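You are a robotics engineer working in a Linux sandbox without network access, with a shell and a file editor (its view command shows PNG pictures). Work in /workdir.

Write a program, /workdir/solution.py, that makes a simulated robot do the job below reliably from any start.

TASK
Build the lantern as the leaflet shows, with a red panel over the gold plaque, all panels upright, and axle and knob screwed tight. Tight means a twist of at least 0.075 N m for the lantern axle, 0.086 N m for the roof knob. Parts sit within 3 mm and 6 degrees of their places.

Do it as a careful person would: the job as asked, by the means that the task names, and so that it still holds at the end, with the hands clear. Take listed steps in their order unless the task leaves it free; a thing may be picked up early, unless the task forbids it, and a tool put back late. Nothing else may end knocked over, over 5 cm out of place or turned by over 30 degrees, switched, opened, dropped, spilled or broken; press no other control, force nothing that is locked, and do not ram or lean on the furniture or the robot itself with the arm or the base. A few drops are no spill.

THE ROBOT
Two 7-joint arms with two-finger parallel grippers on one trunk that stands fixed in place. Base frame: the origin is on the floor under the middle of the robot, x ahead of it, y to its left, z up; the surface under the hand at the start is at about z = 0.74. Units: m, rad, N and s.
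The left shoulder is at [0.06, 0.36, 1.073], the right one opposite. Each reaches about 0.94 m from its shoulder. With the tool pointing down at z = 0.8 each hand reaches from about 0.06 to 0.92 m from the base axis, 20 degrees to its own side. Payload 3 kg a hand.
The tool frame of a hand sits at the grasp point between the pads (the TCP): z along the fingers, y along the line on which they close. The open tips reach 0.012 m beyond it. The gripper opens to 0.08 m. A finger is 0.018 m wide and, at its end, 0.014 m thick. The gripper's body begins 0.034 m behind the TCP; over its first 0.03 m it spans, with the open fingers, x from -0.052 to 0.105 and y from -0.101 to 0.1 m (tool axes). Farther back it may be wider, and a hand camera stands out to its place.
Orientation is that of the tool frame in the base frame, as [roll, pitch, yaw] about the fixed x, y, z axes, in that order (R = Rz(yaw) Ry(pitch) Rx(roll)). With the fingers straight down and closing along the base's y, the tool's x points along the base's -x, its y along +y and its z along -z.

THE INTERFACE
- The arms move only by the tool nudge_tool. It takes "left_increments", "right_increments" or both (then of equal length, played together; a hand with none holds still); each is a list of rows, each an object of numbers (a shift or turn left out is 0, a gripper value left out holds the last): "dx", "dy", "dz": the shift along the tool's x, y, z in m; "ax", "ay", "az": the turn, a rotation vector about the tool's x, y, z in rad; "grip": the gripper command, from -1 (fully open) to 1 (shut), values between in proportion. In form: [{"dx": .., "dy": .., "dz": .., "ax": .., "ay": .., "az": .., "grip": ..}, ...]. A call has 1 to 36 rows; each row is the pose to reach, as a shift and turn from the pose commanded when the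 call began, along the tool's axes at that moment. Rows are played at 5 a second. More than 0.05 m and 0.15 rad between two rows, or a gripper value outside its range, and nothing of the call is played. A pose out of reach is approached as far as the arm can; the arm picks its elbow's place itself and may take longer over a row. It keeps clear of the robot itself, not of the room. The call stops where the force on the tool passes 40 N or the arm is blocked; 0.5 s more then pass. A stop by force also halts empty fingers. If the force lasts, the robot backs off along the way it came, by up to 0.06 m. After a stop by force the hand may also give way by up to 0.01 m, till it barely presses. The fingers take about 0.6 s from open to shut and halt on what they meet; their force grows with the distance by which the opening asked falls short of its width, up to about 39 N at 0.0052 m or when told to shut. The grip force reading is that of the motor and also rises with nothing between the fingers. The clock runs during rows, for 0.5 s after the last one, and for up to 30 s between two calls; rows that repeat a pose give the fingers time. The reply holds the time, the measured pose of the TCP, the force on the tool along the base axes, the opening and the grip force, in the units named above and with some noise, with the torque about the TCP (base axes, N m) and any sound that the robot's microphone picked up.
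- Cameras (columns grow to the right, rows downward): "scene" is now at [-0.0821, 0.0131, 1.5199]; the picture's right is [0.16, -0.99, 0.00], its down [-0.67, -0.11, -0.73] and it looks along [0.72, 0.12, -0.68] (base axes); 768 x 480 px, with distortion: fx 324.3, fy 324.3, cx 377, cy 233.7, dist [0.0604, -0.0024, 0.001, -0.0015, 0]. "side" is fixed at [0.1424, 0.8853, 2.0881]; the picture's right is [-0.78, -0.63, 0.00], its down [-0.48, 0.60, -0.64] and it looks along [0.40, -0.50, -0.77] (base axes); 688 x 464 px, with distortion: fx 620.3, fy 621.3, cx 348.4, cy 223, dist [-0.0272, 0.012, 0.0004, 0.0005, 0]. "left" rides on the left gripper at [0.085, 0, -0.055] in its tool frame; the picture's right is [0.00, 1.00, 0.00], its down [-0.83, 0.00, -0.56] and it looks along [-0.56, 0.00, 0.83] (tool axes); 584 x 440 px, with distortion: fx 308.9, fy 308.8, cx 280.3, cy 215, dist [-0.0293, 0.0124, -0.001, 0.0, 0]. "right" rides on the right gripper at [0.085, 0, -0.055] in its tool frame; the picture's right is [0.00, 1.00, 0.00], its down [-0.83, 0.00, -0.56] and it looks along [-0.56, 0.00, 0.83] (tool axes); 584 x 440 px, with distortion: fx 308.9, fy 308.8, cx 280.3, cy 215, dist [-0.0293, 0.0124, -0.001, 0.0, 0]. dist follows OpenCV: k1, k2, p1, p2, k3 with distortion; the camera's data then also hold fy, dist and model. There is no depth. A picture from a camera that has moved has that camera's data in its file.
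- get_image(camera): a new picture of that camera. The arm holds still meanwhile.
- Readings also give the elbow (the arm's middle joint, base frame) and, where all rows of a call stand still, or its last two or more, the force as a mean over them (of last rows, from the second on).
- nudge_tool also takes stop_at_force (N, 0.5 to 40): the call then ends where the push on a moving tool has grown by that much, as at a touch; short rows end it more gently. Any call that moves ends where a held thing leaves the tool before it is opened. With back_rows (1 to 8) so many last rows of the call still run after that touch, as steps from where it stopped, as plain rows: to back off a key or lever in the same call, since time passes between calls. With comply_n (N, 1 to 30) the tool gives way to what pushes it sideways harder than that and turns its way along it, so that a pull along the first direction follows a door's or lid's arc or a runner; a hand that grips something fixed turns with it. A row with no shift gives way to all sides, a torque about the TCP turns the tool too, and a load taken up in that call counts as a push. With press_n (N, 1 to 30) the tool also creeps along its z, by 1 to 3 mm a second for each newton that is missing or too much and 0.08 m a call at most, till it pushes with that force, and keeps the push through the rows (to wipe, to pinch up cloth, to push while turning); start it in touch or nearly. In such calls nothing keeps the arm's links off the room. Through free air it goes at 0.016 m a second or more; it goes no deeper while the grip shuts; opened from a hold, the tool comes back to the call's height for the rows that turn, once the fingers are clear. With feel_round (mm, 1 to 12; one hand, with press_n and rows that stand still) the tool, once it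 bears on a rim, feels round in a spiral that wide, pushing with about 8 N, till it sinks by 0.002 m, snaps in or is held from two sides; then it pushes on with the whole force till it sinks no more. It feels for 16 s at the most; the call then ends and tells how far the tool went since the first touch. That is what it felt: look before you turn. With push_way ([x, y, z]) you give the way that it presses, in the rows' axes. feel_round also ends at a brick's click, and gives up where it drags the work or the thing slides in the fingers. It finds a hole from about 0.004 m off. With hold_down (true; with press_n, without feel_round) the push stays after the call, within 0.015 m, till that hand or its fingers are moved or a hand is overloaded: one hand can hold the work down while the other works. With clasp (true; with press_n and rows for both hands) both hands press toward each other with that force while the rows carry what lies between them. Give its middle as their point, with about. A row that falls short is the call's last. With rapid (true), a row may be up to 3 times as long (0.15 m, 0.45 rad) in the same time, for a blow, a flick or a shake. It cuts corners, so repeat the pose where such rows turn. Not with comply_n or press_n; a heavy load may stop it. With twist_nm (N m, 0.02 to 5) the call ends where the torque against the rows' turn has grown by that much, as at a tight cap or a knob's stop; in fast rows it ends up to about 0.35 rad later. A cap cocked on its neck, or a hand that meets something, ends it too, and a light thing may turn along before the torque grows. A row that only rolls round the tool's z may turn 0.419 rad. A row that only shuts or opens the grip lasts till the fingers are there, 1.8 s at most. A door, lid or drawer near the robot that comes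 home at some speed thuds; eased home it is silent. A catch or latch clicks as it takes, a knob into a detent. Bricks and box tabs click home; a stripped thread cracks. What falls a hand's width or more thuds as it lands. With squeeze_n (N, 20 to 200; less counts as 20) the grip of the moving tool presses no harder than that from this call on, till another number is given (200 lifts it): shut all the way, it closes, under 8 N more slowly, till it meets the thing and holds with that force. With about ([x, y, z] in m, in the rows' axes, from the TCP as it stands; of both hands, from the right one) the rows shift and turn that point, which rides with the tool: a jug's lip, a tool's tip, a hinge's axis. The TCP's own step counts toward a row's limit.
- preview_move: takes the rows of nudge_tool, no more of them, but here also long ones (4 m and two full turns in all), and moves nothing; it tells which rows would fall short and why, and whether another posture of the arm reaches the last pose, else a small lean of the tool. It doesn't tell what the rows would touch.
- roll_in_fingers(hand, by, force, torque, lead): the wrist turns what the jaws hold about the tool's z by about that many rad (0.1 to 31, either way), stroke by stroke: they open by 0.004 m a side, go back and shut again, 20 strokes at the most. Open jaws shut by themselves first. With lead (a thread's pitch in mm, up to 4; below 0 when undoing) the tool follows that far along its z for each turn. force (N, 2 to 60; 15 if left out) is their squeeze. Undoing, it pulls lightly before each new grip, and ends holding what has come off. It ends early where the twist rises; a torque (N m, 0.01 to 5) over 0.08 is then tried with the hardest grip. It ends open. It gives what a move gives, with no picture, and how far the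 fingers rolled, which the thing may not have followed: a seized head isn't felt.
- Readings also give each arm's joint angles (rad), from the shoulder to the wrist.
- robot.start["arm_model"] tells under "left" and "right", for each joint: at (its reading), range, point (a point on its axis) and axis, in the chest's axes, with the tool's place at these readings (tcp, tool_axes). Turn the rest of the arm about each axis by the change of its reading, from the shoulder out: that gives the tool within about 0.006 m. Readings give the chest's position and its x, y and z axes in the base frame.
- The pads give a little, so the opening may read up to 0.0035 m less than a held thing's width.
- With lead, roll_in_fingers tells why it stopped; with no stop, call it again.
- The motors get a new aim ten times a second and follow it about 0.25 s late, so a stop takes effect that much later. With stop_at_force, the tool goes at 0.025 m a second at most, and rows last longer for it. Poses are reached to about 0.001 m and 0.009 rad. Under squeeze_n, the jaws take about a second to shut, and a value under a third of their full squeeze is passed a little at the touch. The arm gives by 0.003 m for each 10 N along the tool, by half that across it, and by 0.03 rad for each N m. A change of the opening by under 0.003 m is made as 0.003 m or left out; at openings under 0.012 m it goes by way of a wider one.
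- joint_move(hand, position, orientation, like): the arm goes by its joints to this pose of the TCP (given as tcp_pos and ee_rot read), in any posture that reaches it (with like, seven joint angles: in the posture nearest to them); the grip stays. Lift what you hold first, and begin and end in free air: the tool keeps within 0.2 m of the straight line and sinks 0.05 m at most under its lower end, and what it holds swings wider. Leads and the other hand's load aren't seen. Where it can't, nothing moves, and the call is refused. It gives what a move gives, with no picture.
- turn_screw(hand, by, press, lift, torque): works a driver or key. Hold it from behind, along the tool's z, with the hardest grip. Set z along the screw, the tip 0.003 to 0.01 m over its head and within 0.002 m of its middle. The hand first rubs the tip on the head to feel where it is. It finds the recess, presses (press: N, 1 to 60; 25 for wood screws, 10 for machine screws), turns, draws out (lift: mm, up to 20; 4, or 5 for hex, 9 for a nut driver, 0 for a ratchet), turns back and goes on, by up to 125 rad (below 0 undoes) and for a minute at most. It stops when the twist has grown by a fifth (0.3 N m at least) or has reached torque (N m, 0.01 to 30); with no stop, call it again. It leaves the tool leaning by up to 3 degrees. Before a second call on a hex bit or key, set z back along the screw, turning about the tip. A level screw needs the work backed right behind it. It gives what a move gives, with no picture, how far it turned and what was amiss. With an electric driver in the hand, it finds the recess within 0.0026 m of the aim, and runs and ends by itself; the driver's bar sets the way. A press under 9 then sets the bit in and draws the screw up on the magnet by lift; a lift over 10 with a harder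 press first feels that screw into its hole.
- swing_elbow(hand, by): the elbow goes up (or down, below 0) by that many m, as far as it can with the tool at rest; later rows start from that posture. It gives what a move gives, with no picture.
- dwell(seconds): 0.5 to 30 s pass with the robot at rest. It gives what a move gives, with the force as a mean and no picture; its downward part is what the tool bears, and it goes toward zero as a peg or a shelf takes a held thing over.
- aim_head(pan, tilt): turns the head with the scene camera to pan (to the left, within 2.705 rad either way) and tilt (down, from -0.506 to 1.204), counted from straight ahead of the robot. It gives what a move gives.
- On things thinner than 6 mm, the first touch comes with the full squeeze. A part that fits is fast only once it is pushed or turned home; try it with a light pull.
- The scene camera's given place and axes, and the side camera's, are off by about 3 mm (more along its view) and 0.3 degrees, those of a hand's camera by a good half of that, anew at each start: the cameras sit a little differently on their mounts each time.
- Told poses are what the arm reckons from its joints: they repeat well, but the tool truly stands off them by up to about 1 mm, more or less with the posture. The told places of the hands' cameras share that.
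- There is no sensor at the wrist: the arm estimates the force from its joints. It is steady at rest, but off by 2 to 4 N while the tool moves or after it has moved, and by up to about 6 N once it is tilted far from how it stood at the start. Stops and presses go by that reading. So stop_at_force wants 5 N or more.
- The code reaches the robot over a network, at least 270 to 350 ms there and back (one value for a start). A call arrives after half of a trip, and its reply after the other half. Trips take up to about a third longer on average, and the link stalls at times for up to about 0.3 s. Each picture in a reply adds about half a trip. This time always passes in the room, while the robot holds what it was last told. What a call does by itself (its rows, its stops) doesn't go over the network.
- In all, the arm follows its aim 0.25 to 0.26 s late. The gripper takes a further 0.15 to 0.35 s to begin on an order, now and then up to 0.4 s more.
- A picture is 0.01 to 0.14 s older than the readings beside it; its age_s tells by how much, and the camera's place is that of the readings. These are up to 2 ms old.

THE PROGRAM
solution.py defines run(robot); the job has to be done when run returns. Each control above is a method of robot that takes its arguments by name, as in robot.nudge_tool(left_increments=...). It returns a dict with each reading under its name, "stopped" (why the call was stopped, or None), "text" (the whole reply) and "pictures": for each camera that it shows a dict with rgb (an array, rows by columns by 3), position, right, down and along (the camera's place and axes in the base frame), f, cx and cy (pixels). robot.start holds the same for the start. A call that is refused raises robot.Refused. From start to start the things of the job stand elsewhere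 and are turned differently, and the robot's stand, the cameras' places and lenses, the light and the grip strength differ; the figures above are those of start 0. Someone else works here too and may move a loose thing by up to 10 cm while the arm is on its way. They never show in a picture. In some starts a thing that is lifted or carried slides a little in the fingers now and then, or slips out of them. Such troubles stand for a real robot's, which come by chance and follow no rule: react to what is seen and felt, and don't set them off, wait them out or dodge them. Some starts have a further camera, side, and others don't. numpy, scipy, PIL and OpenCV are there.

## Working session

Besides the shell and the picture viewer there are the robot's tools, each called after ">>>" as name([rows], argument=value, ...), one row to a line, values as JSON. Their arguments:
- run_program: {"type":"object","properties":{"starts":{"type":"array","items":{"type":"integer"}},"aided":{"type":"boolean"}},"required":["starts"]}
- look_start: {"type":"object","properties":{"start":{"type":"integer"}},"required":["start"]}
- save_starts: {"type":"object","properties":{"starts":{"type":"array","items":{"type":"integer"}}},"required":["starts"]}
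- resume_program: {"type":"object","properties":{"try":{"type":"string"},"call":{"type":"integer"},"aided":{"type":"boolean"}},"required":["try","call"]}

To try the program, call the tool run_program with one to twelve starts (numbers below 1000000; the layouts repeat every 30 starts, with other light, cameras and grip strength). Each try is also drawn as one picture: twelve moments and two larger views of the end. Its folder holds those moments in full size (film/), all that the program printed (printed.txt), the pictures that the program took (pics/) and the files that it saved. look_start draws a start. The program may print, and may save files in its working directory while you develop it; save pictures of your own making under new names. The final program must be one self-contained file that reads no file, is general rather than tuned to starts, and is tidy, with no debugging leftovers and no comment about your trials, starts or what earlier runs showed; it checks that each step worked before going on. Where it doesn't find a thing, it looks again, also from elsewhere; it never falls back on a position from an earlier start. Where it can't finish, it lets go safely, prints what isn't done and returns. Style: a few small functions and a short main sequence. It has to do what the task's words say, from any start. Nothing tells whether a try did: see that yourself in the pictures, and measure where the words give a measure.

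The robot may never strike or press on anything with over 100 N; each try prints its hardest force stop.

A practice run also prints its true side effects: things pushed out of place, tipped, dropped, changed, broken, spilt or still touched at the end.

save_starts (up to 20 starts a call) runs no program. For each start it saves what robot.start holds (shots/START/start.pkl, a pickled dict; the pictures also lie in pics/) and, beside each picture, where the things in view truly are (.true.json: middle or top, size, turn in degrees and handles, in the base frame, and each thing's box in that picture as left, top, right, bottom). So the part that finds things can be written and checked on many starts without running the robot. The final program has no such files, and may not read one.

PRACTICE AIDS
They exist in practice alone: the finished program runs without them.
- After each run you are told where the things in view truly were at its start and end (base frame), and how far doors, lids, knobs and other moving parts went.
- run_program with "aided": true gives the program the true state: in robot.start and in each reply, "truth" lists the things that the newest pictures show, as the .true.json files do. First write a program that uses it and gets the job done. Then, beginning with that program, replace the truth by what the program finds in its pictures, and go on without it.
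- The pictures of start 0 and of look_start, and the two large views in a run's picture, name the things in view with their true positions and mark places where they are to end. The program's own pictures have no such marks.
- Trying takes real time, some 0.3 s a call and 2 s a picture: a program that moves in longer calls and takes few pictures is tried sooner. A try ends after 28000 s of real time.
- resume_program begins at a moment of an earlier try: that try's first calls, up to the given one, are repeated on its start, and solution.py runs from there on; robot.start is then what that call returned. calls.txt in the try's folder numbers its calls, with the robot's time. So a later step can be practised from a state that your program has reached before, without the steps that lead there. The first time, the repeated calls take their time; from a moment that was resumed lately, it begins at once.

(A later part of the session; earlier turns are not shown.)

```bash
cd /workdir; cat src/i_handle.py
```

```text
# ---------------------------------------------------------------- handling

def take(scene, part, hand, grip):
    """Grips a part; it is seen from above and again between the fingers."""
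    scene.busy = part
    rise = (part.pose @ np.vstack(part.bodies))[:, 2].max() + 0.045 - (part.pose @ grip).p[2]
    scene.travel(hand, (part.pose @ grip).shifted(rise * Z), grip.opening)
    see(scene, hand, part, 0.004)
    hand.move((part.pose @ grip).shifted((rise - 0.015) * Z), part.pose @ grip, stop_at_force=10)
    if norm(hand.pose.p - part.pose @ grip.p) > 0.004:
        raise hand.failure(f"met something on its way to the {part.name}")
    see(scene, hand, part, 0.002)
    hand.settle(Pose(at(part.pose @ grip.p, hand.pose.p[2]), part.pose.R @ grip.R), 0.0013)
    offset = hand.pose.inverse() @ (part.pose @ grip.p)
    hand.shut(part.squeeze if grip.width < 0.07 else 20)
    if abs(hand.opening - grip.width) > 0.004:
        raise hand.failure(f"missed the {part.name}")
    hand.held, hand.grip, hand.hold, part.slot = part, grip, grip.inverse().shifted(offset * (1, 0, 1)), None


def let_go(hand):
    part = hand.held
    part.pose, part.fallen = hand.pose @ hand.hold, False
    hand.open(hand.grip.opening - 0.002)
    hand.move(hand.within_reach(hand.pose.shifted(0.07 * Z)))


def set_down(scene, hand, place):
    scene.travel(hand, hand.carrying(place.shifted(0.02 * Z)))
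    with suppress(Trouble):
        see_held(hand, hand.look())
    hand.touch(hand.carrying(place.shifted(-0.001 * Z)))
    let_go(hand)


def free_spots(scene, part, allowed=True):
    """For each hand, a few bare spots of the table with room around them."""
    gap, spots = distance_to(relief(scene.others(part)) > 0), []
    radius = norm((part.pose @ part.points - part.pose @ part.middle)[:, :2]).max()
    crowding = (5 * (0.11 - gap).clip(0) + 60 * (radius + 0.025 - gap).clip(0) + 30 * (0.03 - distance_to(~scene.bare)).clip(0)
                + 4 * (0.13 - scene.table_edge).clip(0) + norm(GRID[..., :2] - part.pose.p[:2]))
    for hand in scene.hands:
        reach = norm(GRID[..., :2] - hand.shoulder[:2])
        cost = np.where(allowed & (gap > radius + 0.01) & (scene.table_edge > 0.055) & (reach < 0.77), crowding + 3 * (reach - 0.66).clip(0), np.inf)
        for _ in range(6):
            if cost.min() < np.inf:
                spots.append(GRID.reshape(-1, 3)[cost.argmin()] + TABLE * Z)
                cost[near(spots[-1], 0.08)] = np.inf
    if not spots:
        raise OutOfReach(f"there is no room for the {part.name}")
    return spots


def same_way_up(part, spots):
    rest = at_rest(part, Pose(TABLE * Z, part.pose.R) @ Pose(-part.middle))
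    return [standing(at(spot, 0), a) @ rest for spot in spots for a in ROUND[::2]]


def easiest(scene, hand, places):
    """The place to which a hand best takes what it holds."""
    room = Room(scene.others())

    def cost(place):
        tool = hand.carrying(place)
        return room.cost(hand, tool, hand.grip.opening) + 0.15 * abs(hand.twist(tool) - hand.twist(hand.pose))
    place = min(places, key=cost)
    if cost(place) == np.inf:
        raise OutOfReach(f"the {hand.name} hand can't take the {hand.held.name} to its place")
    return place


def lay_down(scene, hand):
    """Puts what a hand holds, if anything, on a free spot of the table."""
    if part := hand.held:
        if hand.grip in part.lying_grips and not is_lying(part):
            part.pose = Pose(hand.pose.p, down(0)) @ hand.hold
        set_down(scene, hand, easiest(scene, hand, same_way_up(part, free_spots(scene, part))))


def is_lying(part):
    return part.pose.R[2, 2] < 0.7


def grips_on(part):
    return part.lying_grips if is_lying(part) else part.grips


def shift(scene, part, hand, grip, place):
    take(scene, part, hand, grip)
    set_down(scene, hand, place)


def drag(scene, thing, points, way):
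    """Draws a thing this way over the table, with the shut fingertips on one of these points of its top."""
    room = Room(scene.others(thing))

    def cost(hand, tool):
        poses = [tool.shifted(part * way) for part in (0, 0.25, 0.5, 0.75, 1)]
        return 0.6 * sum(room.cost(hand, pose, 0) for pose in poses) + 3 * abs(hand.twist(poses[0]) - hand.twist(poses[-1]))
    options = [(hand, Pose(point + (0.012 * np.cos(lean) + 0.009 * abs(np.sin(lean))) * Z, down(yaw, lean)))
               for point in points for hand in scene.hands for yaw in ROUND for lean in (0, 0.3, -0.3, 0.55, 0.8)]
    hand, touch = min(options, key=lambda option: cost(*option))
    if cost(hand, touch) == np.inf:
        raise OutOfReach(f"no hand gets at the {thing.name}")
    scene.travel(hand, touch.shifted(0.015 * Z), 0)
    if not hand.touch(touch.shifted(-0.012 * Z)):
        raise hand.failure(f"missed the {thing.name}")
    pressed = Pose(at(touch.p, hand.pose.p[2] - (0.002 if thing.width else 0.004)), touch.R)
    hand.move(pressed, pressed.shifted(way), pressed.shifted(way + 0.008 * Z), pressed.shifted(way + 0.035 * Z), pace=0.014)
    scene.put(thing, thing.pose.shifted(way))


def draw_free(scene, part):
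    """Draws a part a short way, to where the fingers get round it."""
    room, points = Room(scene.others(part)), part.pose @ part.points
    grips = [grip for grip in grips_on(part) if (part.pose @ grip).R[2, 2] < -0.9]
    rise = (part.points.max(0) / abs(part.pose.R[2]).clip(0.001))[:2].min()
    back = [part.pose @ (k * part.middle) + rise * Z for k in (1, 0.6, 1.4, 0.3, 1.7)] if is_lying(part) else part.pose @ part.top

    def blocked(way):
        under = cells(points + way)
        return np.mean((room.heights[under] > points[:, 2] + 0.002) | (scene.table_edge[under] == 0))

    def handy(way):
        return any(room.cost(hand, (part.pose @ grip).shifted(way + 0.001 * Z), grip.opening + 0.016) < 15 for hand in scene.hands for grip in grips)
    for way in (length * heading(a) for length in (0.03, 0.05, 0.08, 0.11, 0.15, 0.2) for a in ROUND):
        if max(blocked(k * way) for k in np.linspace(0.1, 1, 10)) <= blocked(0 * Z) + 0.01 and handy(way):
            with suppress(OutOfReach):
                drag(scene, part, back, way)
                return locate(scene, part, [])
    raise OutOfReach(f"no hand gets at the {part.name}")


def hand_over(scene, giver):
    """Holds a part that is gripped across upright before the robot, where the other hand takes it by its top."""
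    part, taker = giver.held, next(hand for hand in scene.hands if hand is not giver)
    lean = giver.grip.R[2, 0] * PI / 2
    offer = Pose((0.6, 0.08 * giver.side, 0.98), down(giver.side * lean, lean))
    back = Pose(-0.08 * Z)
    scene.travel(giver, Room(scene.others()).raised(giver, [offer, offer @ back])[0])
    part.pose, room = giver.pose @ giver.hold, Room([giver])

    def best_grip():
        return min(part.grips, key=lambda grip: room.cost(taker, part.pose @ grip, grip.opening))
    scene.travel(taker, (part.pose @ best_grip()).shifted(0.06 * Z), best_grip().opening)
    part.pose, _ = fit_any_way([clear_view(scene, taker, part)], part, [part.pose], flips=[0])
    take(scene, part, taker, best_grip())
    giver.open(giver.grip.opening)
    giver.move(giver.pose @ back)
    scene.carry(taker, taker.pose.shifted(-0.08 * giver.side * Y))


def plan_pick(scene, part, places=None):
    """The hand, grip and place for a part; one that no hand gets at is drawn free first, unless that would topple it."""
    for drags_left in (3, 2, 1, 0):
        try:
            return scene.plan(part, places or [part.pose], grips_on(part))
        except OutOfReach:
            if not drags_left or part.height > 0.1 and not is_lying(part):
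                raise
            draw_free(scene, part)


def move_aside(scene, part, allowed):
    shift(scene, part, *plan_pick(scene, part, same_way_up(part, free_spots(scene, part, allowed))))


def take_for(scene, part, places):
    """Gets a part by its top into a hand that can take it to one of these places; gives the hand and that place."""
    if not scene.holder(part):
        take(scene, part, *plan_pick(scene, part, None if is_lying(part) else places)[:2])
    if scene.holder(part).grip not in part.grips:
        hand_over(scene, scene.holder(part))
    return scene.holder(part), easiest(scene, scene.holder(part), places)


def over(scene, hand, seat, z):
    """The pose of the tool that has the held part's foot this high over a seat on the base."""
    return hand.carrying(scene.base.pose @ Pose(at(seat.p, z), seat.R))


def line_up(scene, hand, seat, entry, hover, marks):
    """Brings the held part from hover to just above entry, where it meets the lantern."""
    for _ in range(3):
        view = hand.look()
        see_held(hand, view)
        if marks:
            see_lantern(scene, [view.without(*hand.hiding())], marks, at(seat.p, entry))
        if norm((over(scene, hand, seat, entry + hover).p - hand.pose.p)[:2]) < 0.004:
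            break
        hand.move(over(scene, hand, seat, entry + hover))
    tool = over(scene, hand, seat, entry + 0.004)
    hand.settle(tool, 0.0007, hand.hold.p)
    if norm((hand.pose @ hand.hold.p - tool @ hand.hold.p)[:2]) > 0.0025:
        raise hand.failure(f"doesn't get the {hand.held.name} over its place")


def lower(hand, depth):
    """Lowers the held part till its foot is this high over the table, and tells if it got there.

    Where it catches it feels for the way in, but not with a panel, which would pivot and lever at the posts.
    """
    def left_to_go():
        return (hand.pose @ hand.hold).p[2] - TABLE - depth
    stuck_above = np.inf
    while left_to_go() > 0.005:
        hand.move(hand.pose.shifted(-(left_to_go() + 0.001) * Z), pace=0.0035, stop_at_force=8)
        if left_to_go() > stuck_above and "panel" not in hand.held.name:
            hand.nudge([{}], press_n=10, feel_round=4, push_way=(-Z @ hand.pose.R).tolist())
        if left_to_go() > stuck_above:
            return False
        stuck_above = max(left_to_go() - 0.004, 0.005)
    return True


def insert(scene, hand, seat, marks, entry, hover, depth):
    """Lines the held part up and lowers it; where it doesn't go in, it is lifted and tried anew, then a little to each side."""
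    scene.travel(hand, over(scene, hand, seat, entry + hover))
    for aside in (0 * Z, 0 * Z, *ring(0.0014, 0, 3, PI / 6)):
        line_up(scene, hand, seat @ Pose(aside), entry, hover, marks)
        if lower(hand, depth):
            return
        hand.move(hand.pose.shifted((TABLE + entry + hover - (hand.pose @ hand.hold).p[2]) * Z), pace=0.01)
    raise Trouble(f"the {hand.held.name} doesn't go in")


def check_seated(scene, hand, part):
    height = None if "panel" in part.name else height_over_seat(scene, [clear_view(scene, hand, part)], part, 0.1)
    if height is None or abs(height) > 0.005:
        height = height_over_seat(scene, views_round(scene, hand, part), part, 0.1)
    if height is None or abs(height) > 0.005:
        raise Trouble(f"the {part.name} isn't seen in its place")


def mount(scene, part, seats, marks, entry, hover, depth):
    """Brings a part to one of its seats: lined up by the marks at hover over entry, and let go at depth."""
    if part.seat:
        return
    hand, place = take_for(scene, part, [scene.base.pose @ Pose(at(seat.p, depth), seat.R) for seat in seats])
    seat = min(seats, key=lambda seat: abs(wrap((scene.base.pose @ seat).yaw - place.yaw)))
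    insert(scene, hand, seat, marks, entry, hover, depth)
    let_go(hand)
    part.seat, part.pose = seat, scene.base.pose @ seat
    if not part.threaded:
        check_seated(scene, hand, part)


def roll(scene, hand, part, by):
    """Turns a part on its thread with the hardest grip; tells how far the fingers went and if the twist ended it."""
    tool = Pose(part.pose @ part.grips[0].p, down(bearing(part.pose.p - hand.shoulder) - hand.side * PI / 4))
    hand.travel(Pose(at(tool.p, hand.pose.p[2]), tool.R), 0, opening=part.width + 0.016)
    if hand.move(tool, stop_at_force=10):
        raise hand.failure(f"met something on its way to the {part.name}")
    try:
        reply = hand.read(scene.robot.roll_in_fingers(hand=hand.name, by=by, force=60, torque=0.2, lead=1000 * LEAD))
    except scene.robot.Refused:
        hand.read(scene.robot.dwell(seconds=1))
        return 0, False
    return reply["fingers rolled"], "twist" in (reply["stopped"] or "")


def screw(scene, part):
    """Rolls a part down its thread till, on its seat, it takes the full twist or the hardest grip turns it no deeper."""
    hand, heights, rolled, firm = scene.nearest_hand(part), [], 0, False
    for _ in range(10):
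        heights.append(height_over_seat(scene, views_round(scene, hand, part), part))
        if heights[-1] is None:
            raise Trouble(f"the {part.name} isn't seen on its thread")
        if len(heights) > 2 and max(heights[-2:]) < 0.0025 and (firm or heights[-2] - heights[-1] < LEAD * (rolled / (2 * PI) - 1)):
            return
        rolled, firm = roll(scene, hand, part, 16 if heights[-1] > 0.001 else 11)
    raise Trouble(f"the {part.name} doesn't get tight")
```

```bash
cd /workdir; cat src/j_steps.py src/k_main.py src/z_dev.py build.py
```

```text
# ---------------------------------------------------------------- the steps

def on_axis(z, yaws=ROUND):
    return [standing((0, 0, z), yaw) for yaw in yaws]


def working_spot(scene):
    """Where the base should stand for both hands to reach all round it, with a clear way there."""
    here = scene.base.pose.p
    reach = np.max([norm(GRID[..., :2] - hand.shoulder[:2]) for hand in scene.hands], 0)
    if reach[cells(here[None])] < 0.695:
        return here
    gap = distance_to(relief([thing for thing in scene.others(scene.base) if thing.name in ("block", "comb", "roof")]) > 0)
    spots = GRID.reshape(-1, 3)
    narrowest = np.min([gap[cells(here + part * (spots - here))] for part in np.linspace(0.15, 1, 12)], 0).reshape(gap.shape)
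    cost = (norm(GRID[..., :2] - here[:2]) + 8 * (reach - 0.675).clip(0) + 60 * (reach - 0.695).clip(0)
            + 6 * (0.135 - gap).clip(0) + 40 * (0.115 - narrowest).clip(0)
            + 12 * (0.1 - scene.table_edge).clip(0) + 100 * (0.08 - scene.table_edge).clip(0))
    return at(spots[cost.argmin()], TABLE)


def see_knob(scene, knob):
    scene.busy = knob
    if not knob.fallen:
        views = look_over(scene, knob, [(0.16, 0.4), (0.25, 0.2)])
        spot, _ = Map(views).search(*LOOKS["knob"][:2], near(knob.pose.p, 0.04))
        pose, share = fit_knob(views, knob, spot.p)
        if share < 0.4:
            raise Trouble("the knob isn't seen where it was")
        knob.pose = pose


def stand_up(scene, knob, allowed):
    """Turns the lying knob nearly upright, in a grip that leans one way at first and the other way after.

    Where it lies badly for that, it is only laid down on a better spot.
    """
    spots, room = free_spots(scene, knob, allowed), Room(scene.others(knob))
    grips = [Grip((-0.004, 0, 0.013), down(yaw, lean), knob.width) for yaw, lean in ((PI, 1.03), (0, -0.73))]
    places = [standing(spot + 0.0025 * Z, yaw) @ Pose((0, 0, 0), turn(0.19 * Y)) for spot in spots for yaw in ROUND[::2]]
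    with suppress(OutOfReach):
        return shift(scene, knob, *scene.plan(knob, places, grips))
    ways = [(hand, grip) for hand in scene.hands for grip in grips if any(room.cost(hand, place @ grip, grip.opening) < 9 for place in places)]
    for limit in (4, 9):
        handy = [pose for pose in same_way_up(knob, spots) if any(room.cost(hand, pose @ grip, 0.047) < limit for hand, grip in ways)]
        with suppress(OutOfReach):
            return shift(scene, knob, *scene.plan(knob, handy, knob.lying_grips))
    move_aside(scene, knob, allowed & ~near(knob.pose.p, 0.1))


def clear_way(scene, here, goal):
    """Takes the small parts off the way of the base, and the knob well away from where the lantern will stand."""
    off_way, knob = distance_to_way(here, goal), scene.things["knob"]

    def in_the_way(part):
        return off_way[cells(part.pose.p[None])] < min(0.155, norm((part.pose.p - here)[:2]) - 0.005)
    for part in filter(in_the_way, map(scene.things.get, ("drum", "lamp"))):
        move_aside(scene, part, off_way > 0.19)
    if off_way[cells(knob.pose.p[None])] < 0.2:
        with suppress(() if in_the_way(knob) else OutOfReach):
            see_knob(scene, knob)
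            (stand_up if is_lying(knob) else move_aside)(scene, knob, off_way > 0.24)


def bring_base_near(scene):
    for hand in scene.hands:
        lay_down(scene, hand)
    for _ in range(3):
        here, goal = scene.base.pose.p, working_spot(scene)
        clear_way(scene, here, goal)
        if norm((goal - here)[:2]) < 0.008:
            return
        scene.busy = None
        drag(scene, scene.base, [at(here + 0.05 * unit(goal - here), TABLE + 0.022)], at(goal - here, 0))
        survey(scene)


def fit_axle(scene, axle):
    mount(scene, axle, on_axis(0.022), base_shape, entry=0.038, hover=0.012, depth=0.024)
    views = views_round(scene, scene.nearest_hand(axle), axle)
    see_lantern(scene, views, base_shape, axle.seat.p)
    axle.pose, _ = best_fit(views, axle.shape, axle.pose, (0.006, 0.006, 0.003, 0.01, 0.01, 0))
    if norm((axle.pose.p - scene.base.pose.p)[:2]) > 0.004:
        raise Trouble("the axle isn't on its stud")
    scene.plaque_known = False  # the base may turn with the axle
    screw(scene, axle)


def thread_on(scene, part, z, hover):
    """Threads a part on the axle as far as the gripper can go, and lets it slide home."""
    marks = group((base_shape, Pose((0, 0, 0))), (partial(tip_shape, low=0.06), Pose(0.022 * Z)))
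    mount(scene, part, on_axis(z), marks, AXLE_TOP, hover, depth=AXLE_TOP - 0.026 - part.grips[0].p[2])


def set_post(scene, post, socket):
    seats = [standing(at(SOCKET * heading(SIXTHS[socket]), 0.01), SIXTHS[socket] + a) for a in SIXTHS[::2]]
    mount(scene, post, seats, base_shape, entry=0.022, hover=0.012, depth=0.01)


def set_panel(scene, panel, side):
    angle = SIXTHS[side] + PI / 6
    middle = at(SOCKET * 0.866 * heading(angle), 0.023)
    posts = [(post_shape, post.seat) for post in scene.parts("post") if post.seat and norm((post.seat.p - middle)[:2]) < 0.05]
    mount(scene, panel, [standing(middle, angle + a) for a in (PI / 2, -PI / 2)], group((base_shape, Pose((0, 0, 0))), *posts),
          entry=0.149, hover=0.02, depth=AXLE_TOP - 0.027 - 0.113)


def put_roof(scene, roof):
    """The roof hides the lantern, so the hand that will bring it looks there first."""
    seats = on_axis(0.1395, SIXTHS)
    if not roof.seat and not scene.holder(roof):
        hand, grip, place = plan_pick(scene, roof, [scene.base.pose @ seat for seat in seats])
        scene.travel(hand, (place @ grip).shifted(0.06 * Z), 0.05)
        marks = group((partial(tip_shape, low=0.12), Pose(0.022 * Z)), *[(post_shape, post.seat) for post in scene.parts("post")])
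        see_lantern(scene, [hand.look().without(*hand.hiding())], marks, AXLE_TOP * Z)
        take(scene, roof, hand, grip)
    mount(scene, roof, seats, None, AXLE_TOP, hover=0.015, depth=0.1395)


def ready_knob(scene, knob):
    """Has the knob stand upright on the table."""
    for hand in scene.hands:
        lay_down(scene, hand)
    for _ in range(5):
        see_knob(scene, knob)
        if not is_lying(knob):
            return
        stand_up(scene, knob, ~near(scene.base.pose.p, 0.19))
    raise Trouble("the knob doesn't stand up")


def screw_knob(scene, knob):
    if not knob.seat and not any(hand.held and hand.grip in knob.grips for hand in scene.hands):
        ready_knob(scene, knob)
    marks = group((roof_shape, scene.things["roof"].seat), (partial(tip_shape, low=0.174), Pose(0.022 * Z)))
    mount(scene, knob, on_axis(0.194), marks, AXLE_TOP, hover=0.025, depth=0.202)
    screw(scene, knob)


# ---------------------------------------------------------------- the job

def put_away(scene):
    for hand in scene.hands:
        lay_down(scene, hand)
        hand.go_aside()


def free_hands(scene):
    """Notes what has slipped out of the fingers, and takes the empty hands off whatever they were about."""
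    for hand in scene.hands:
        if hand.held:
            hand.read(scene.robot.dwell(seconds=2))
        if not hand.held or hand.opening < hand.grip.width / 2:
            hand.open(hand.opening + 0.015)
            hand.move(hand.within_reach(hand.pose @ Pose(-0.05 * Z)))
            hand.go_aside()


def recover(scene, new_grip):
    """Looks at the table anew and finds the part that was being handled, which may be on its seat after all."""
    free_hands(scene)
    if new_grip:
        put_away(scene)
    part = scene.busy
    if not part or scene.holder(part):
        return survey(scene)
    part.fallen = True
    locate(scene, part, survey(scene, all_round=True))
    seat = part.seat and scene.base.pose @ part.seat
    if seat and norm((part.pose @ part.middle - seat @ part.middle) * (1, 1, 0.2 if part.threaded else 0.5)) < 0.0045:
        part.pose, part.fallen = seat, False
    else:
        part.seat = None


def next_part(scene, kind):
    """One in the fingers, else one that lies in the lantern's way, else the nearest in its rack, which makes room for the rest."""
    def turn_of(part):
        astray = part.fallen * np.sign(norm((part.pose @ part.middle - scene.base.pose.p)[:2]) - 0.2)
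        return not scene.holder(part), astray, part.pose.p[0]
    return min((part for part in scene.parts(kind) if not part.seat), key=turn_of)


def attempt(scene, kind, step):
    """Does a step, with a part of this kind if it takes one; after trouble it looks and tries again."""
    parts = []
    for tries in range(TRIES):
        try:
            scene.rechecked = tries > 0
            if tries:
                recover(scene, new_grip=tries == TRIES // 2)
            if kind and not any(part.seat for part in parts):
                parts = [next_part(scene, kind)]
            scene.busy = parts[0] if parts else None
            return step(scene, *parts)
        except Trouble as trouble:
            print("trouble:", trouble)
    raise Trouble(f"no success in {TRIES} tries")


TRIES = 8
STEPS = [("finding the parts", None, survey), ("bringing the base within reach", None, bring_base_near),
         ("axle", "axle", fit_axle), ("finding the plaque", None, survey),
         ("lamp", "lamp", partial(thread_on, z=0.024, hover=0.04)), ("drum", "drum", partial(thread_on, z=0.064, hover=0.03)),
         *[(f"post in socket {k + 1}", "post", partial(set_post, socket=k)) for k in range(6)],
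         *[(f"red panel on side {k + 1}", "red", partial(set_panel, side=k)) for k in (0, 2, 4)],
         *[(f"yellow panel on side {k + 1}", "yellow", partial(set_panel, side=k)) for k in (1, 3, 5)],
         ("roof", "roof", put_roof), ("knob", "knob", screw_knob)]


def run(robot):
    scene = Scene(robot)
    for done, (name, kind, step) in enumerate(STEPS):
        try:
            attempt(scene, kind, step)
        except (Trouble, robot.Refused) as trouble:
            print(f"Stopped: {trouble}. Not done:", ", ".join(name for name, _, _ in STEPS[done:]))
            break
        print("done:", name)
    try:
        put_away(scene)
    except (Trouble, robot.Refused) as trouble:
        print("The hands aren't clear:", trouble)
# dev logging (written to log.txt, never part of the final build)
import sys, time, pickle, traceback, builtins
np.set_printoptions(precision=4, suppress=True, linewidth=200)
_log = open('log.txt', 'w'); _n = [0, 0.0]; _truth = {}
def L(*a): builtins.print(f'[{_n[0]} {_n[1]:.0f}s]', *a, file=_log, flush=True)
def print(*a):
    L('PRINT', *a)
    if not str(a[0]).startswith('done'): builtins.print(f'[{_n[0]} {_n[1]:.0f}s]', *[str(x)[:110] for x in a])
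class Spy:
    def __init__(s, r): s.r = r; s.start = r.start; s.Refused = r.Refused
    def __getattr__(s, k):
        def f(**kw):
            _n[0] += 1
            try: rep = getattr(s.r, k)(**kw)
            except s.Refused as e: L(k, 'REFUSED', e); raise
            _n[1] = rep.get('time', _n[1])
            for t in rep.get('truth', []) or []: _truth[(t['name'], _n[0], tuple(t['centre']))] = t
            if k == 'get_image': L('pic', kw['camera']); return rep
            h = kw.get('hand') or ('left' if 'left_increments' in kw else 'right')
            rows = kw.get(h + '_increments', [])
            o = {a: b for a, b in kw.items() if 'increments' not in a and a not in ('hand', 'push_way', 'like', 'orientation', 'position')}
            ex = [l[:110] for l in rep['text'].split('\n') if l and not l.startswith(('left_', 'right_', 'time', 'chest', 'head', 'stopped')) and 'joints allow' not in l and 'stops so far' not in l]
            if k[:4] == 'roll': L(list(rep)[-8:], rep.get('fingers rolled'))
            L(k[:5], h[0], len(rows), o or '', rep[h + '_tcp_pos'], 'F', rep[h + '_ft_force'], 'o', rep[h + '_opening'], rep[h + '_finger_force'], 'q', np.round(rep[h + '_joint angles'], 1), (rep['stopped'] or '')[:120], *ex)
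            return rep
        return f
def _wrapfit(name):
    f = globals()[name]
    def g(views, shape, pose, *a, **k):
        r = f(views, shape, pose, *a, **k)
        if name == 'best_fit':
            nm = getattr(shape, '__name__', None) or getattr(getattr(shape, 'func', None), '__name__', '')
            L('  fit', sys._getframe(1).f_code.co_name, nm, r[0].p, 'd', ((r[0].p - pose.p) * 1e3).round(1), (rotvec(r[0].R @ pose.R.T) * 1e3).round(), f'share {r[1]:.2f}')
        else: L('  knob', r[0].p, r[0].R[:, 2].round(2), f'share {r[1]:.2f}')
        return r
    globals()[name] = g
_wrapfit('best_fit'); _wrapfit('fit_knob')
_search = Map.search
def _s(self, probes, yaws, allowed=1):
    r = _search(self, probes, yaws, allowed); L('  search', [k for k, v in LOOKS.items() if v[0] is probes], r[0].p, f'yaw {r[0].yaw:.2f} score {r[1]:.2f}'); return r
Map.search = _s
_plan = Scene.plan
def _p(self, part, places, grips):
    t = time.time(); h, g, p = _plan(self, part, places, grips); room = Room(self.others(part)); w = g.opening
    L('  plan', part.name, h.name, g.p, g.width, 'twists %.2f %.2f' % (h.twist(part.pose @ g), h.twist(p @ g)), 'stretch %.3f %.3f' % (h.stretch(part.pose @ g), h.stretch(p @ g)), 'cost %.1f %.1f' % (room.cost(h, part.pose @ g, w), room.cost(h, p @ g, w)), 'lean %.2f' % np.arccos(-(part.pose @ g).R[2, 2].clip(-1, 1)), p.p, f'{time.time() - t:.1f}s')
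    return h, g, p
Scene.plan = _p
def _trace(name):
    f = globals()[name]
    def g(*a, **k):
        L('>', name, *[x.name for x in a if hasattr(x, 'name')]); r = f(*a, **k)
        if name == 'locate': L('  located', a[1].pose @ a[1].middle, a[1].pose.R[2].round(2), 'axis', a[1].pose.R[:, 2].round(2))
        if name in ('hunt', 'fit_any_way'): P = r if name == 'hunt' else r[0]; L('  ' + name, P @ a[2 if name == 'hunt' else 1].middle, P.R[:, 2].round(2), '' if name == 'hunt' else round(r[1], 2))
        return r
    globals()[name] = g
for _x in 'locate hunt fit_any_way hand_over draw_free recover lay_down survey take screw stand_up drag'.split(): _trace(_x)
_attempt = attempt; _k = [0]
def _pp(P): return P and (P.p, P.R)
def attempt(scene, kind, step):
    st = dict(k=_k[0], n=_n[0], things={k: (_pp(t.pose), t.slot, _pp(t.seat)) for k, t in scene.things.items()}, err=[h.camera_error for h in scene.hands], plaque=scene.plaque_known,
              more={k: (t.play, t.fallen) for k, t in scene.things.items()},
              edge=None if scene.bare is None else np.packbits(scene.table_edge > 0), bare=None if scene.bare is None else np.packbits(scene.bare))
    pickle.dump(st, open(f'state_{_n[0]:04d}.pkl', 'wb')); _k[0] += 1
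    return _attempt(scene, kind, step)
DROPS = {}; ONLY = None; _dice = [None]
_follow = Hand.follow
def _f(self, way, goal, **o):
    key = self.held and next((k for k in DROPS if k in self.held.name and DROPS[k] > 0), None)
    if key and len(way) > 12 and 'hand_over' not in [f.name for f in traceback.extract_stack()] and self.pose.p[2] < 0.97 and _dice[0].random() < 0.8:
        DROPS[key] -= 1; i = int(len(way) * _dice[0].uniform(0.05, 0.9)); way = [self.within_reach(p) for p in way]
        self.move(self.pose.shifted(0.025 * Z), *way[:i + 1], **o); held, self.held = self.held, None
        builtins.print(f'[{_n[0]}] DROP', held.name, (self.pose @ self.hold).p.round(3)); L('DROP', held.name)
        self.move(*way[i + 1:i + 5], opening=self.opening + 0.012, **o); self.shut(); self.held = held
        raise Trouble('injected drop')
    return _follow(self, way, goal, **o)
Hand.follow = _f
MISS = {}
_line_up = line_up
def line_up(scene, hand, seat, *a):
    key = next((k for k in MISS if k in hand.held.name and MISS[k]), None)
    if key:
        d = MISS[key].pop(0); seat = seat @ Pose(np.r_[d, 0] / 1e3); builtins.print(f'[{_n[0]}] MISS', hand.held.name, d); L('MISS', d)
    return _line_up(scene, hand, seat, *a)
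_run = run; RESUME = None
def run(robot):
    global STEPS, Scene
    _dice[0] = np.random.default_rng(int(abs(robot.start['pictures']['scene']['f'] if 'scene' in robot.start['pictures'] else 1) * 1000))
    for k in DROPS: DROPS[k] = int(DROPS[k] + _dice[0].random())
    builtins.print('drops', DROPS)
    if RESUME:
        st = pickle.loads(RESUME); _n[0] = st['n']; _k[0] = st['k']; STEPS = STEPS[st['k']:]
        class R2:
            start = dict(robot.start, pictures={h: robot.get_image(camera=h)['pictures'][h] for h in ('left', 'right')})
        sc = Scene(R2); spy = Spy(robot); sc.robot = spy; sc.plaque_known = st['plaque']; _n[0] += 2
        for h, e in zip(sc.hands, st['err']): h.camera_error = e; h.robot = spy
        for k, (p, slot, seat) in st['things'].items(): t = sc.things[k]; t.pose = p and Pose(*p); t.slot = slot; t.seat = seat and Pose(*seat); t.play, t.fallen = st['more'][k]
        un = lambda b: np.unpackbits(b)[:GRID[..., 0].size].reshape(GRID.shape[:2]) > 0
        top = un(st['edge']); sc.table_edge = distance_to(~top) + .01 * top; sc.bare = un(st['bare']); Scene = lambda r: sc
    if ONLY: STEPS = [s for s in STEPS if __import__('re').search(ONLY, s[0])]
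    try: _run(Spy(robot))
    except Exception: L(traceback.format_exc()); raise
    finally: builtins.print('end at call', _n[0], 'time', _n[1])
# build.py [dev [RUN CALL] [NAME=VALUE ...]]
import glob,sys
s=''.join(open(f).read() for f in sorted(glob.glob('/workdir/src/[a-y]_*.py')))
a=[x for x in sys.argv if '=' not in x]
if 'dev' in a: s+='\n\n'+open('/workdir/src/z_dev.py').read()+''.join(x+'\n' for x in sys.argv if '=' in x)
if len(a)>3: s+=f"RESUME = {open(glob.glob(f'/workdir/runs/{a[2]}*/state_{int(a[3]):04d}.pkl')[0],'rb').read()!r}\n"
open('/workdir/solution.py','w').write(s); compile(s,'s','exec'); print(len(s.split('\n')),'lines')
```

View /workdir/tmp/a.png

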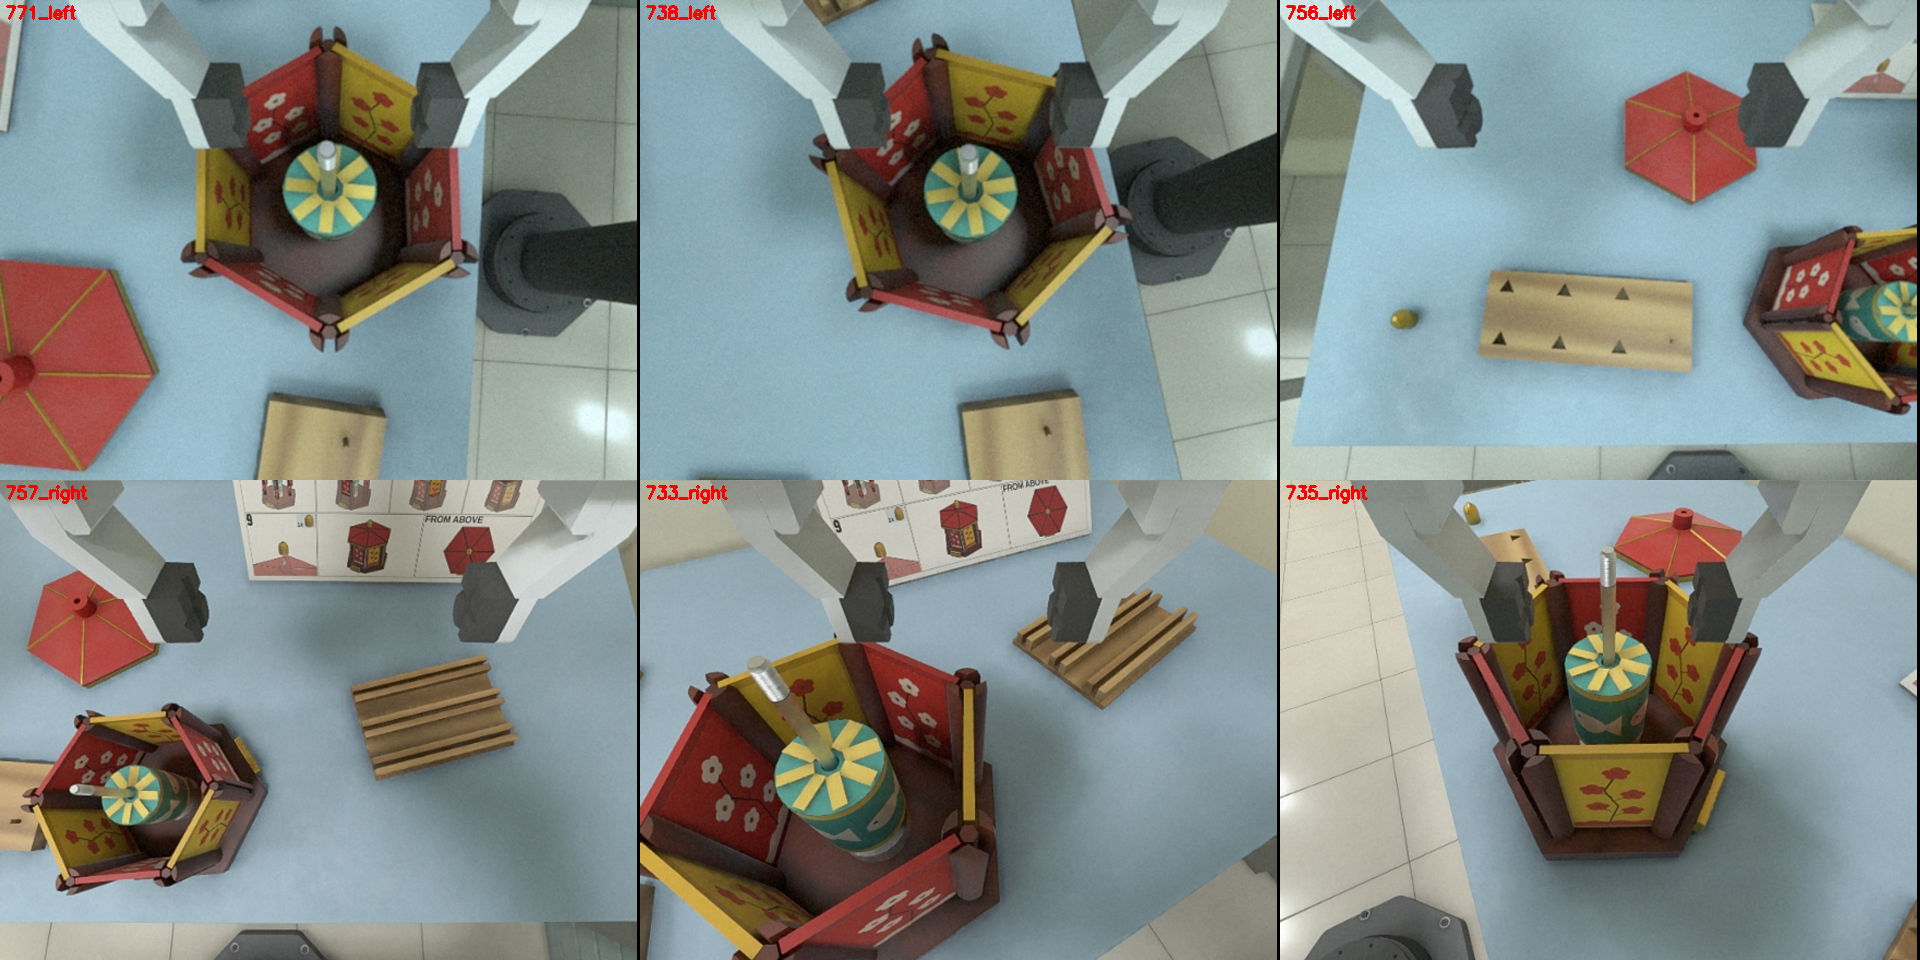

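```bash
cd /workdir; ls runs | tail -12; cat l; cat m.py; cat ed.py
```

```text
029_start109
029_start120
029_start132
030_start0
031_start107
031_start117
031_start91
031_start98
032_start139
032_start150
032_start152
032_start162
#!/bin/sh
python /workdir/lg.py "$@" | grep -v '<genexpr>'
# m.py cols scale RUN:name[:x0,y0,x1,y1] ... (hand pictures are turned by 180 degrees; the crop is in the turned picture)
from dv import *
cols,W=int(sys.argv[1]),int(sys.argv[2]); H=W*3//4; ims=[]; run=None
for a in sys.argv[3:]:
    p=a.split(':')
    if p[0]: run=glob.glob(f'/workdir/runs/{p[0]}*')[0]
    if p[1][0]=='c': p[1]=picname(run.split('/')[-1],int(p[1][1:]))
    f=sorted(glob.glob(f'{run}/pics/{p[1]}*.png')+glob.glob(f'{run}/{p[1]}*.png')+glob.glob(f'{run}/{p[1]}*.jpg'))[0]; im=cv2.imread(f)
    if '/pics/' in f and('left' in f or 'right' in f): im=im[::-1,::-1]
    if len(p)>2: x0,y0,x1,y1=map(int,p[2].split(',')); im=im[y0:y1,x0:x1]
    k=min(W/im.shape[1],H/im.shape[0]); im=cv2.resize((255*(im/255.)**.8).astype(np.uint8),None,fx=k,fy=k,interpolation=cv2.INTER_CUBIC if k>1 else cv2.INTER_AREA)[:H,:W]
    o=np.zeros((H,W,3),np.uint8); o[:im.shape[0],:im.shape[1]]=im; cv2.putText(o,f.split('/')[-1][:-4],(5,18),0,0.55,(0,0,255),2); ims.append(o)
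while len(ims)%cols: ims.append(ims[0]*0)
cv2.imwrite('/workdir/tmp/a.png',np.vstack([np.hstack(ims[i:i+cols]) for i in range(0,len(ims),cols)]))
def sub(f,a,b,n=1):
    f='/workdir/src/'+f if '/' not in f else f
    s=open(f).read(); assert a in s,(f,a); open(f,'w').write(s.replace(a,b,n))
def cut(f,a,b,new):
    f='/workdir/src/'+f if '/' not in f else f
    s=open(f).read(); i=s.index(a); j=s.index(b,i) if b else len(s); open(f,'w').write(s[:i]+new+s[j:])
```

```bash
cd /workdir; W=200 ./l 032_start162 708 745 . | cut -c1-220
```

```text
[708 2057s] search [] [.612 -.002 .74] yaw -1.49 score .65
[708 2057s] fit st <lambda> [.6137 -.0036 .7406] d [1.7 -1.6 .6] [-1 0 -5] share .37
[708 2057s] fit st <lambda> [.6137 -.0036 .7406] d [-.8 .5 .6] [-1 -1 -5] share .37
[708 2057s] search [block] [.612 .31 .74] yaw 3.05 score .94
[708 2057s] fit st block [.6118 .3095 .7396] d [-.2 -.5 -.4] [-1 0 15] share .84
[708 2057s] fit st block [.6118 .3095 .7397] d [-.2 .2 -.3] [0 0 2] share .84
[708 2057s] search [comb] [.728 -.338 .74] yaw 1.83 score .89
[708 2057s] fit st comb [.7281 -.3394 .7403] d [.1 -1.4 .3] [0 -1 -14] share .77
[708 2057s] fit st comb [.7281 -.3394 .7403] d [-.7 -.1 .3] [0 -1 -10] share .77
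[708 2057s] search [leaflet] [.936 -.302 .74] yaw .00 score .93
[708 2057s] search [knob] [.612 .55 .74] yaw .00 score .93
[708 2057s] knob [.6021 .5331 .7522] [.5 .86 0] share .45
[708 2057s] > locate roof
[708 2057s] > hunt roof
[708 2057s] hunt [.8879 .1625 .7699] [.02 0 1]
[709 2078s] nudge r 8 [.42 -.4992 1.12] F [.5 .8 -.4] o .0801 .0 q [-.4 -.5 0 2.5 0 1.2 -.4]
[710 2080s] nudge l 11 [.7992 .1867 .904] F [.8 -.7 2.4] o .0798 .1 q [.1 .7 .2 1.5 -.2 .7 .1]
[711 2080s] > hunt roof
[711 2080s] hunt [.8892 .1583 .768] [0 0 1]
[711 2080s] > fit_any_way roof
[711 2080s] fit fit_any_way roof [.8845 .1606 .7403] d [0 0 0] [0 -1 0] share .78
[711 2080s] fit fit_any_way roof [.8845 .1606 .7403] d [0 0 0] [0 0 0] share .78
[711 2080s] fit_any_way [.8847 .1606 .7678] [.01 0 1] .78
[711 2080s] located [.8847 .1606 .7675] [0 0 1] axis [0 0 1]
[711 2080s] plan roof left [0 0 .052] .029 twists -2.93 -.91 stretch .684 .655 cost 1.7 1.9 lean .55 [.6137 -.0036 .8795] .0s
[712 2093s] nudge l 16 [.6127 -.0043 .9904] F [1.7 1.5 .4] o .0498 .0 q [.5 .7 .3 1.2 -.6 1.7 -.6]
[713 2093s] fit see_lantern <lambda> [.6142 -.0032 .7396] d [.5 .5 -.4] [0 0 -2] share .41
[713 2093s] > take roof left
[714 2099s] nudge l 20 [.8852 .1617 .8404] F [.3 .5 -1.8] o .0468 .1 q [0 1.1 .4 1.1 -.9 .5 -2.4]
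[715 2099s] fit st roof [.8855 .1605 .7408] d [.9 -.2 .8] [2 0 2] share .84
[715 2099s] fit st roof [.8855 .1605 .7408] d [.9 -.2 .8] [2 0 2] share .85
[716 2102s] nudge l 2 {sf: 10} [.8857 .1604 .7928] F [.4 -1.8 -.4] o .0468 .1 q [0 1.2 .4 1 -.9 .5 -2.4]
[717 2102s] fit st roof [.8854 .16 .7407] d [-.2 -.4 -.1] [-1 0 1] share .74
[717 2102s] fit st roof [.8854 .16 .7407] d [-.2 -.4 -.1] [-1 0 1] share .75
[718 2105s] nudge l 1 {squeeze_n: 200} [.8858 .1606 .7929] F [.8 -1.8 .1] o .0288 22.6 q [0 1.2 .4 1 -.9 .5 -2.4]
[719 2113s] nudge l 35 [.6134 -.0032 1.031] F [1.9 .3 -2.3] o .0288 23.1 q [.5 .7 .3 1.2 -.6 1.7 -.7]
[720 2114s] nudge l 1 [.6148 -.0036 1.0172] F [.2 -.1 -2.3] o .0288 23.5 q [.5 .7 .3 1.2 -.6 1.7 -.7]
[720 2114s] MISS (3 0)
[721 2114s] fit see_held roof [.615 -.0039 .9647] d [0 -.1 -.3] [2 0 -2] share .65
[721 2114s] fit see_held roof [.615 -.0039 .9647] d [-.1 -.1 -.3] [2 0 -2] share .65
[722 2116s] nudge l 1 [.6118 -.0048 1.0053] F [.2 1.2 -2.3] o .0288 23.2 q [.5 .7 .3 1.2 -.6 1.7 -.6]
[723 2118s] nudge l 22 {sf: 8} [.6118 -.0046 .9929] F [.3 1.0 .5] o .0286 23.1 q [.5 .7 .3 1.2 -.6 1.7 -.6] TOUCH6
[724 2119s] nudge l 18 {sf: 8} [.612 -.0045 .992] F [1.0 1.0 -1.3] o .0277 22.5 q [.5 .7 .3 1.2 -.6 1.7 -.6] TOUCH3
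[725 2128s] nudge l 1 {press_n: 10 feel_round: 4} [.6146 -.0036 .9406] F [.1 1.0 .5] o .0277 22.8 q [.5 .8 .3 1.3 -.6 1.6 -.6] stopped in row 1 (left hand): it sank and bears again or is held from two
[726 2129s] nudge l 3 {sf: 8} [.6146 -.0036 .9406] F [.4 .6 .0] o .0277 23.3 q [.5 .8 .3 1.3 -.6 1.6 -.6] TOUCH3
[727 2147s] nudge l 1 {press_n: 10 feel_round: 4} [.6147 .0011 .936] F [-1.3 -4.0 7.4] o .0277 22.6 q [.5 .8 .3 1.3 -.5 1.6 -.6] the left tool went since the first touch: [.0003 .0047 -.0043]
[728 2149s] nudge l 1 [.6147 .0009 .9361] F [.9 .7 .7] o .0448 .0 q [.5 .8 .3 1.3 -.5 1.6 -.6]
[729 2150s] nudge l 2 [.6164 .0047 1.002] F [1.4 1.8 -1.2] o .0448 .1 q [.5 .7 .3 1.2 -.5 1.7 -.7]
[730 2150s] fit height_over_seat roof [.6161 -.0027 .8773] d [1.8 .5 -2.2] [-1 0 -89] share .29
[730 2150s] fit height_over_seat roof [.6152 -.0011 .8835] d [.9 2.1 -4] [-2 -1 -102] share .34
[730 2150s] fit height_over_seat roof [.6151 -.0031 .8962] d [.8 .2 .7] [0 0 -20] share .26
[730 2150s] fit height_over_seat roof [.6145 -.0032 .9037] d [.2 0 -.8] [0 0 -2] share .07
[730 2150s] fit height_over_seat roof [.614 -.003 .9132] d [-.2 .2 -.3] [0 0 8] share .05
[730 2150s] PRINT done: roof
[730 2150s] > lay_down left
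[730 2150s] > lay_down right
[731 2157s] nudge l 20 [.636 .5545 .827] F [-.3 -1.2 1.1] o .0798 .0 q [-.2 .7 -.1 1.6 0 1.2 -.1]
[732 2157s] search [knob] [.612 .55 .74] yaw .00 score .96
[732 2157s] knob [.6132 .5515 .74] [0 0 1] share .74
[732 2157s] plan knob left [0 0 .016] .025 twists -.08 -.13 stretch .509 .582 cost .0 3.5 lean .00 [.6142 -.0032 .942] .3s
[732 2157s] > take knob left
[733 2160s] nudge l 7 [.6134 .5513 .8186] F [-.1 -1.4 .7] o .0426 .1 q [-.2 .5 -.1 2.1 .1 .6 -.1]
[734 2160s] fit st knob [.6143 .5513 .7399] d [1.1 -.2 -.1] [0 0 2] share .58
[734 2160s] fit st knob [.6143 .5513 .7399] d [1.1 -.1 -.1] [0 0 1] share .58
[735 2164s] nudge l 3 {sf: 10} [.6144 .5509 .7558] F [.3 -.8 1.4] o .0426 .1 q [-.2 .7 -.1 2 .1 .4 -.1]
[736 2164s] fit st knob [.6143 .5515 .7394] d [.1 .2 -.5] [-1 -1 1] share .81
[736 2164s] fit st knob [.6144 .5515 .7394] d [.1 .2 -.6] [-1 -1 1] share .81
[737 2167s] nudge l 1 {squeeze_n: 200} [.6142 .551 .7553] F [.0 -.8 1.3] o .0249 23.1 q [-.2 .7 -.1 2 .1 .4 -.1]
[738 2176s] nudge l 35 [.6148 .1357 .9616] F [-.5 -1.5 -.2] o .0249 22.5 q [.2 .3 .2 2 -.1 .9 0]
[739 2179s] nudge l 12 [.6141 -.0034 .9903] F [.5 -.2 -2.3] o .0249 23.0 q [.4 .4 .3 1.7 -.1 1 0]
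[739 2179s] MISS (0 3)
[740 2179s] fit see_held knob [.6144 -.0032 .9742] d [0 -.1 -.1] [0 0 0] share .65
[740 2179s] fit see_held knob [.6144 -.0033 .9741] d [.1 -.1 -.1] [0 1 1] share .68
[740 2179s] fit see_lantern <lambda> [.6163 -.0018 .74] d [2 1.4 0] [0 0 -105] share .34
[741 2181s] nudge l 1 [.6185 -.0005 .9909] F [-.8 -.7 -1.7] o .0249 23.5 q [.3 .4 .3 1.7 -.1 1 -.2]
[742 2181s] fit see_held knob [.6188 -.0013 .9745] d [-.2 -.1 .2] [0 0 1] share .56
[742 2181s] fit see_held knob [.6187 -.0012 .9746] d [-.3 -.1 .2] [1 1 3] share .59
[742 2181s] fit see_lantern <lambda> [.6171 -.0021 .74] d [.8 -.3 0] [0 0 -9] share .34
[743 2183s] nudge l 1 [.6191 .0006 .9703] F [2.3 -1.0 1.3] o .0249 22.9 q [.3 .5 .3 1.7 -.2 1 -.2]
[744 2184s] nudge l 1 [.6207 .0001 .9691] F [.9 -1.6 .6] o .0249 22.9 q [.3 .5 .3 1.7 -.1 1 -.2]
[745 2185s] nudge l 1 [.6195 -.0009 .9691] F [1.2 -1.9 -.6] o .0249 23.0 q [.3 .5 .3 1.7 -.1 1 -.2]
```

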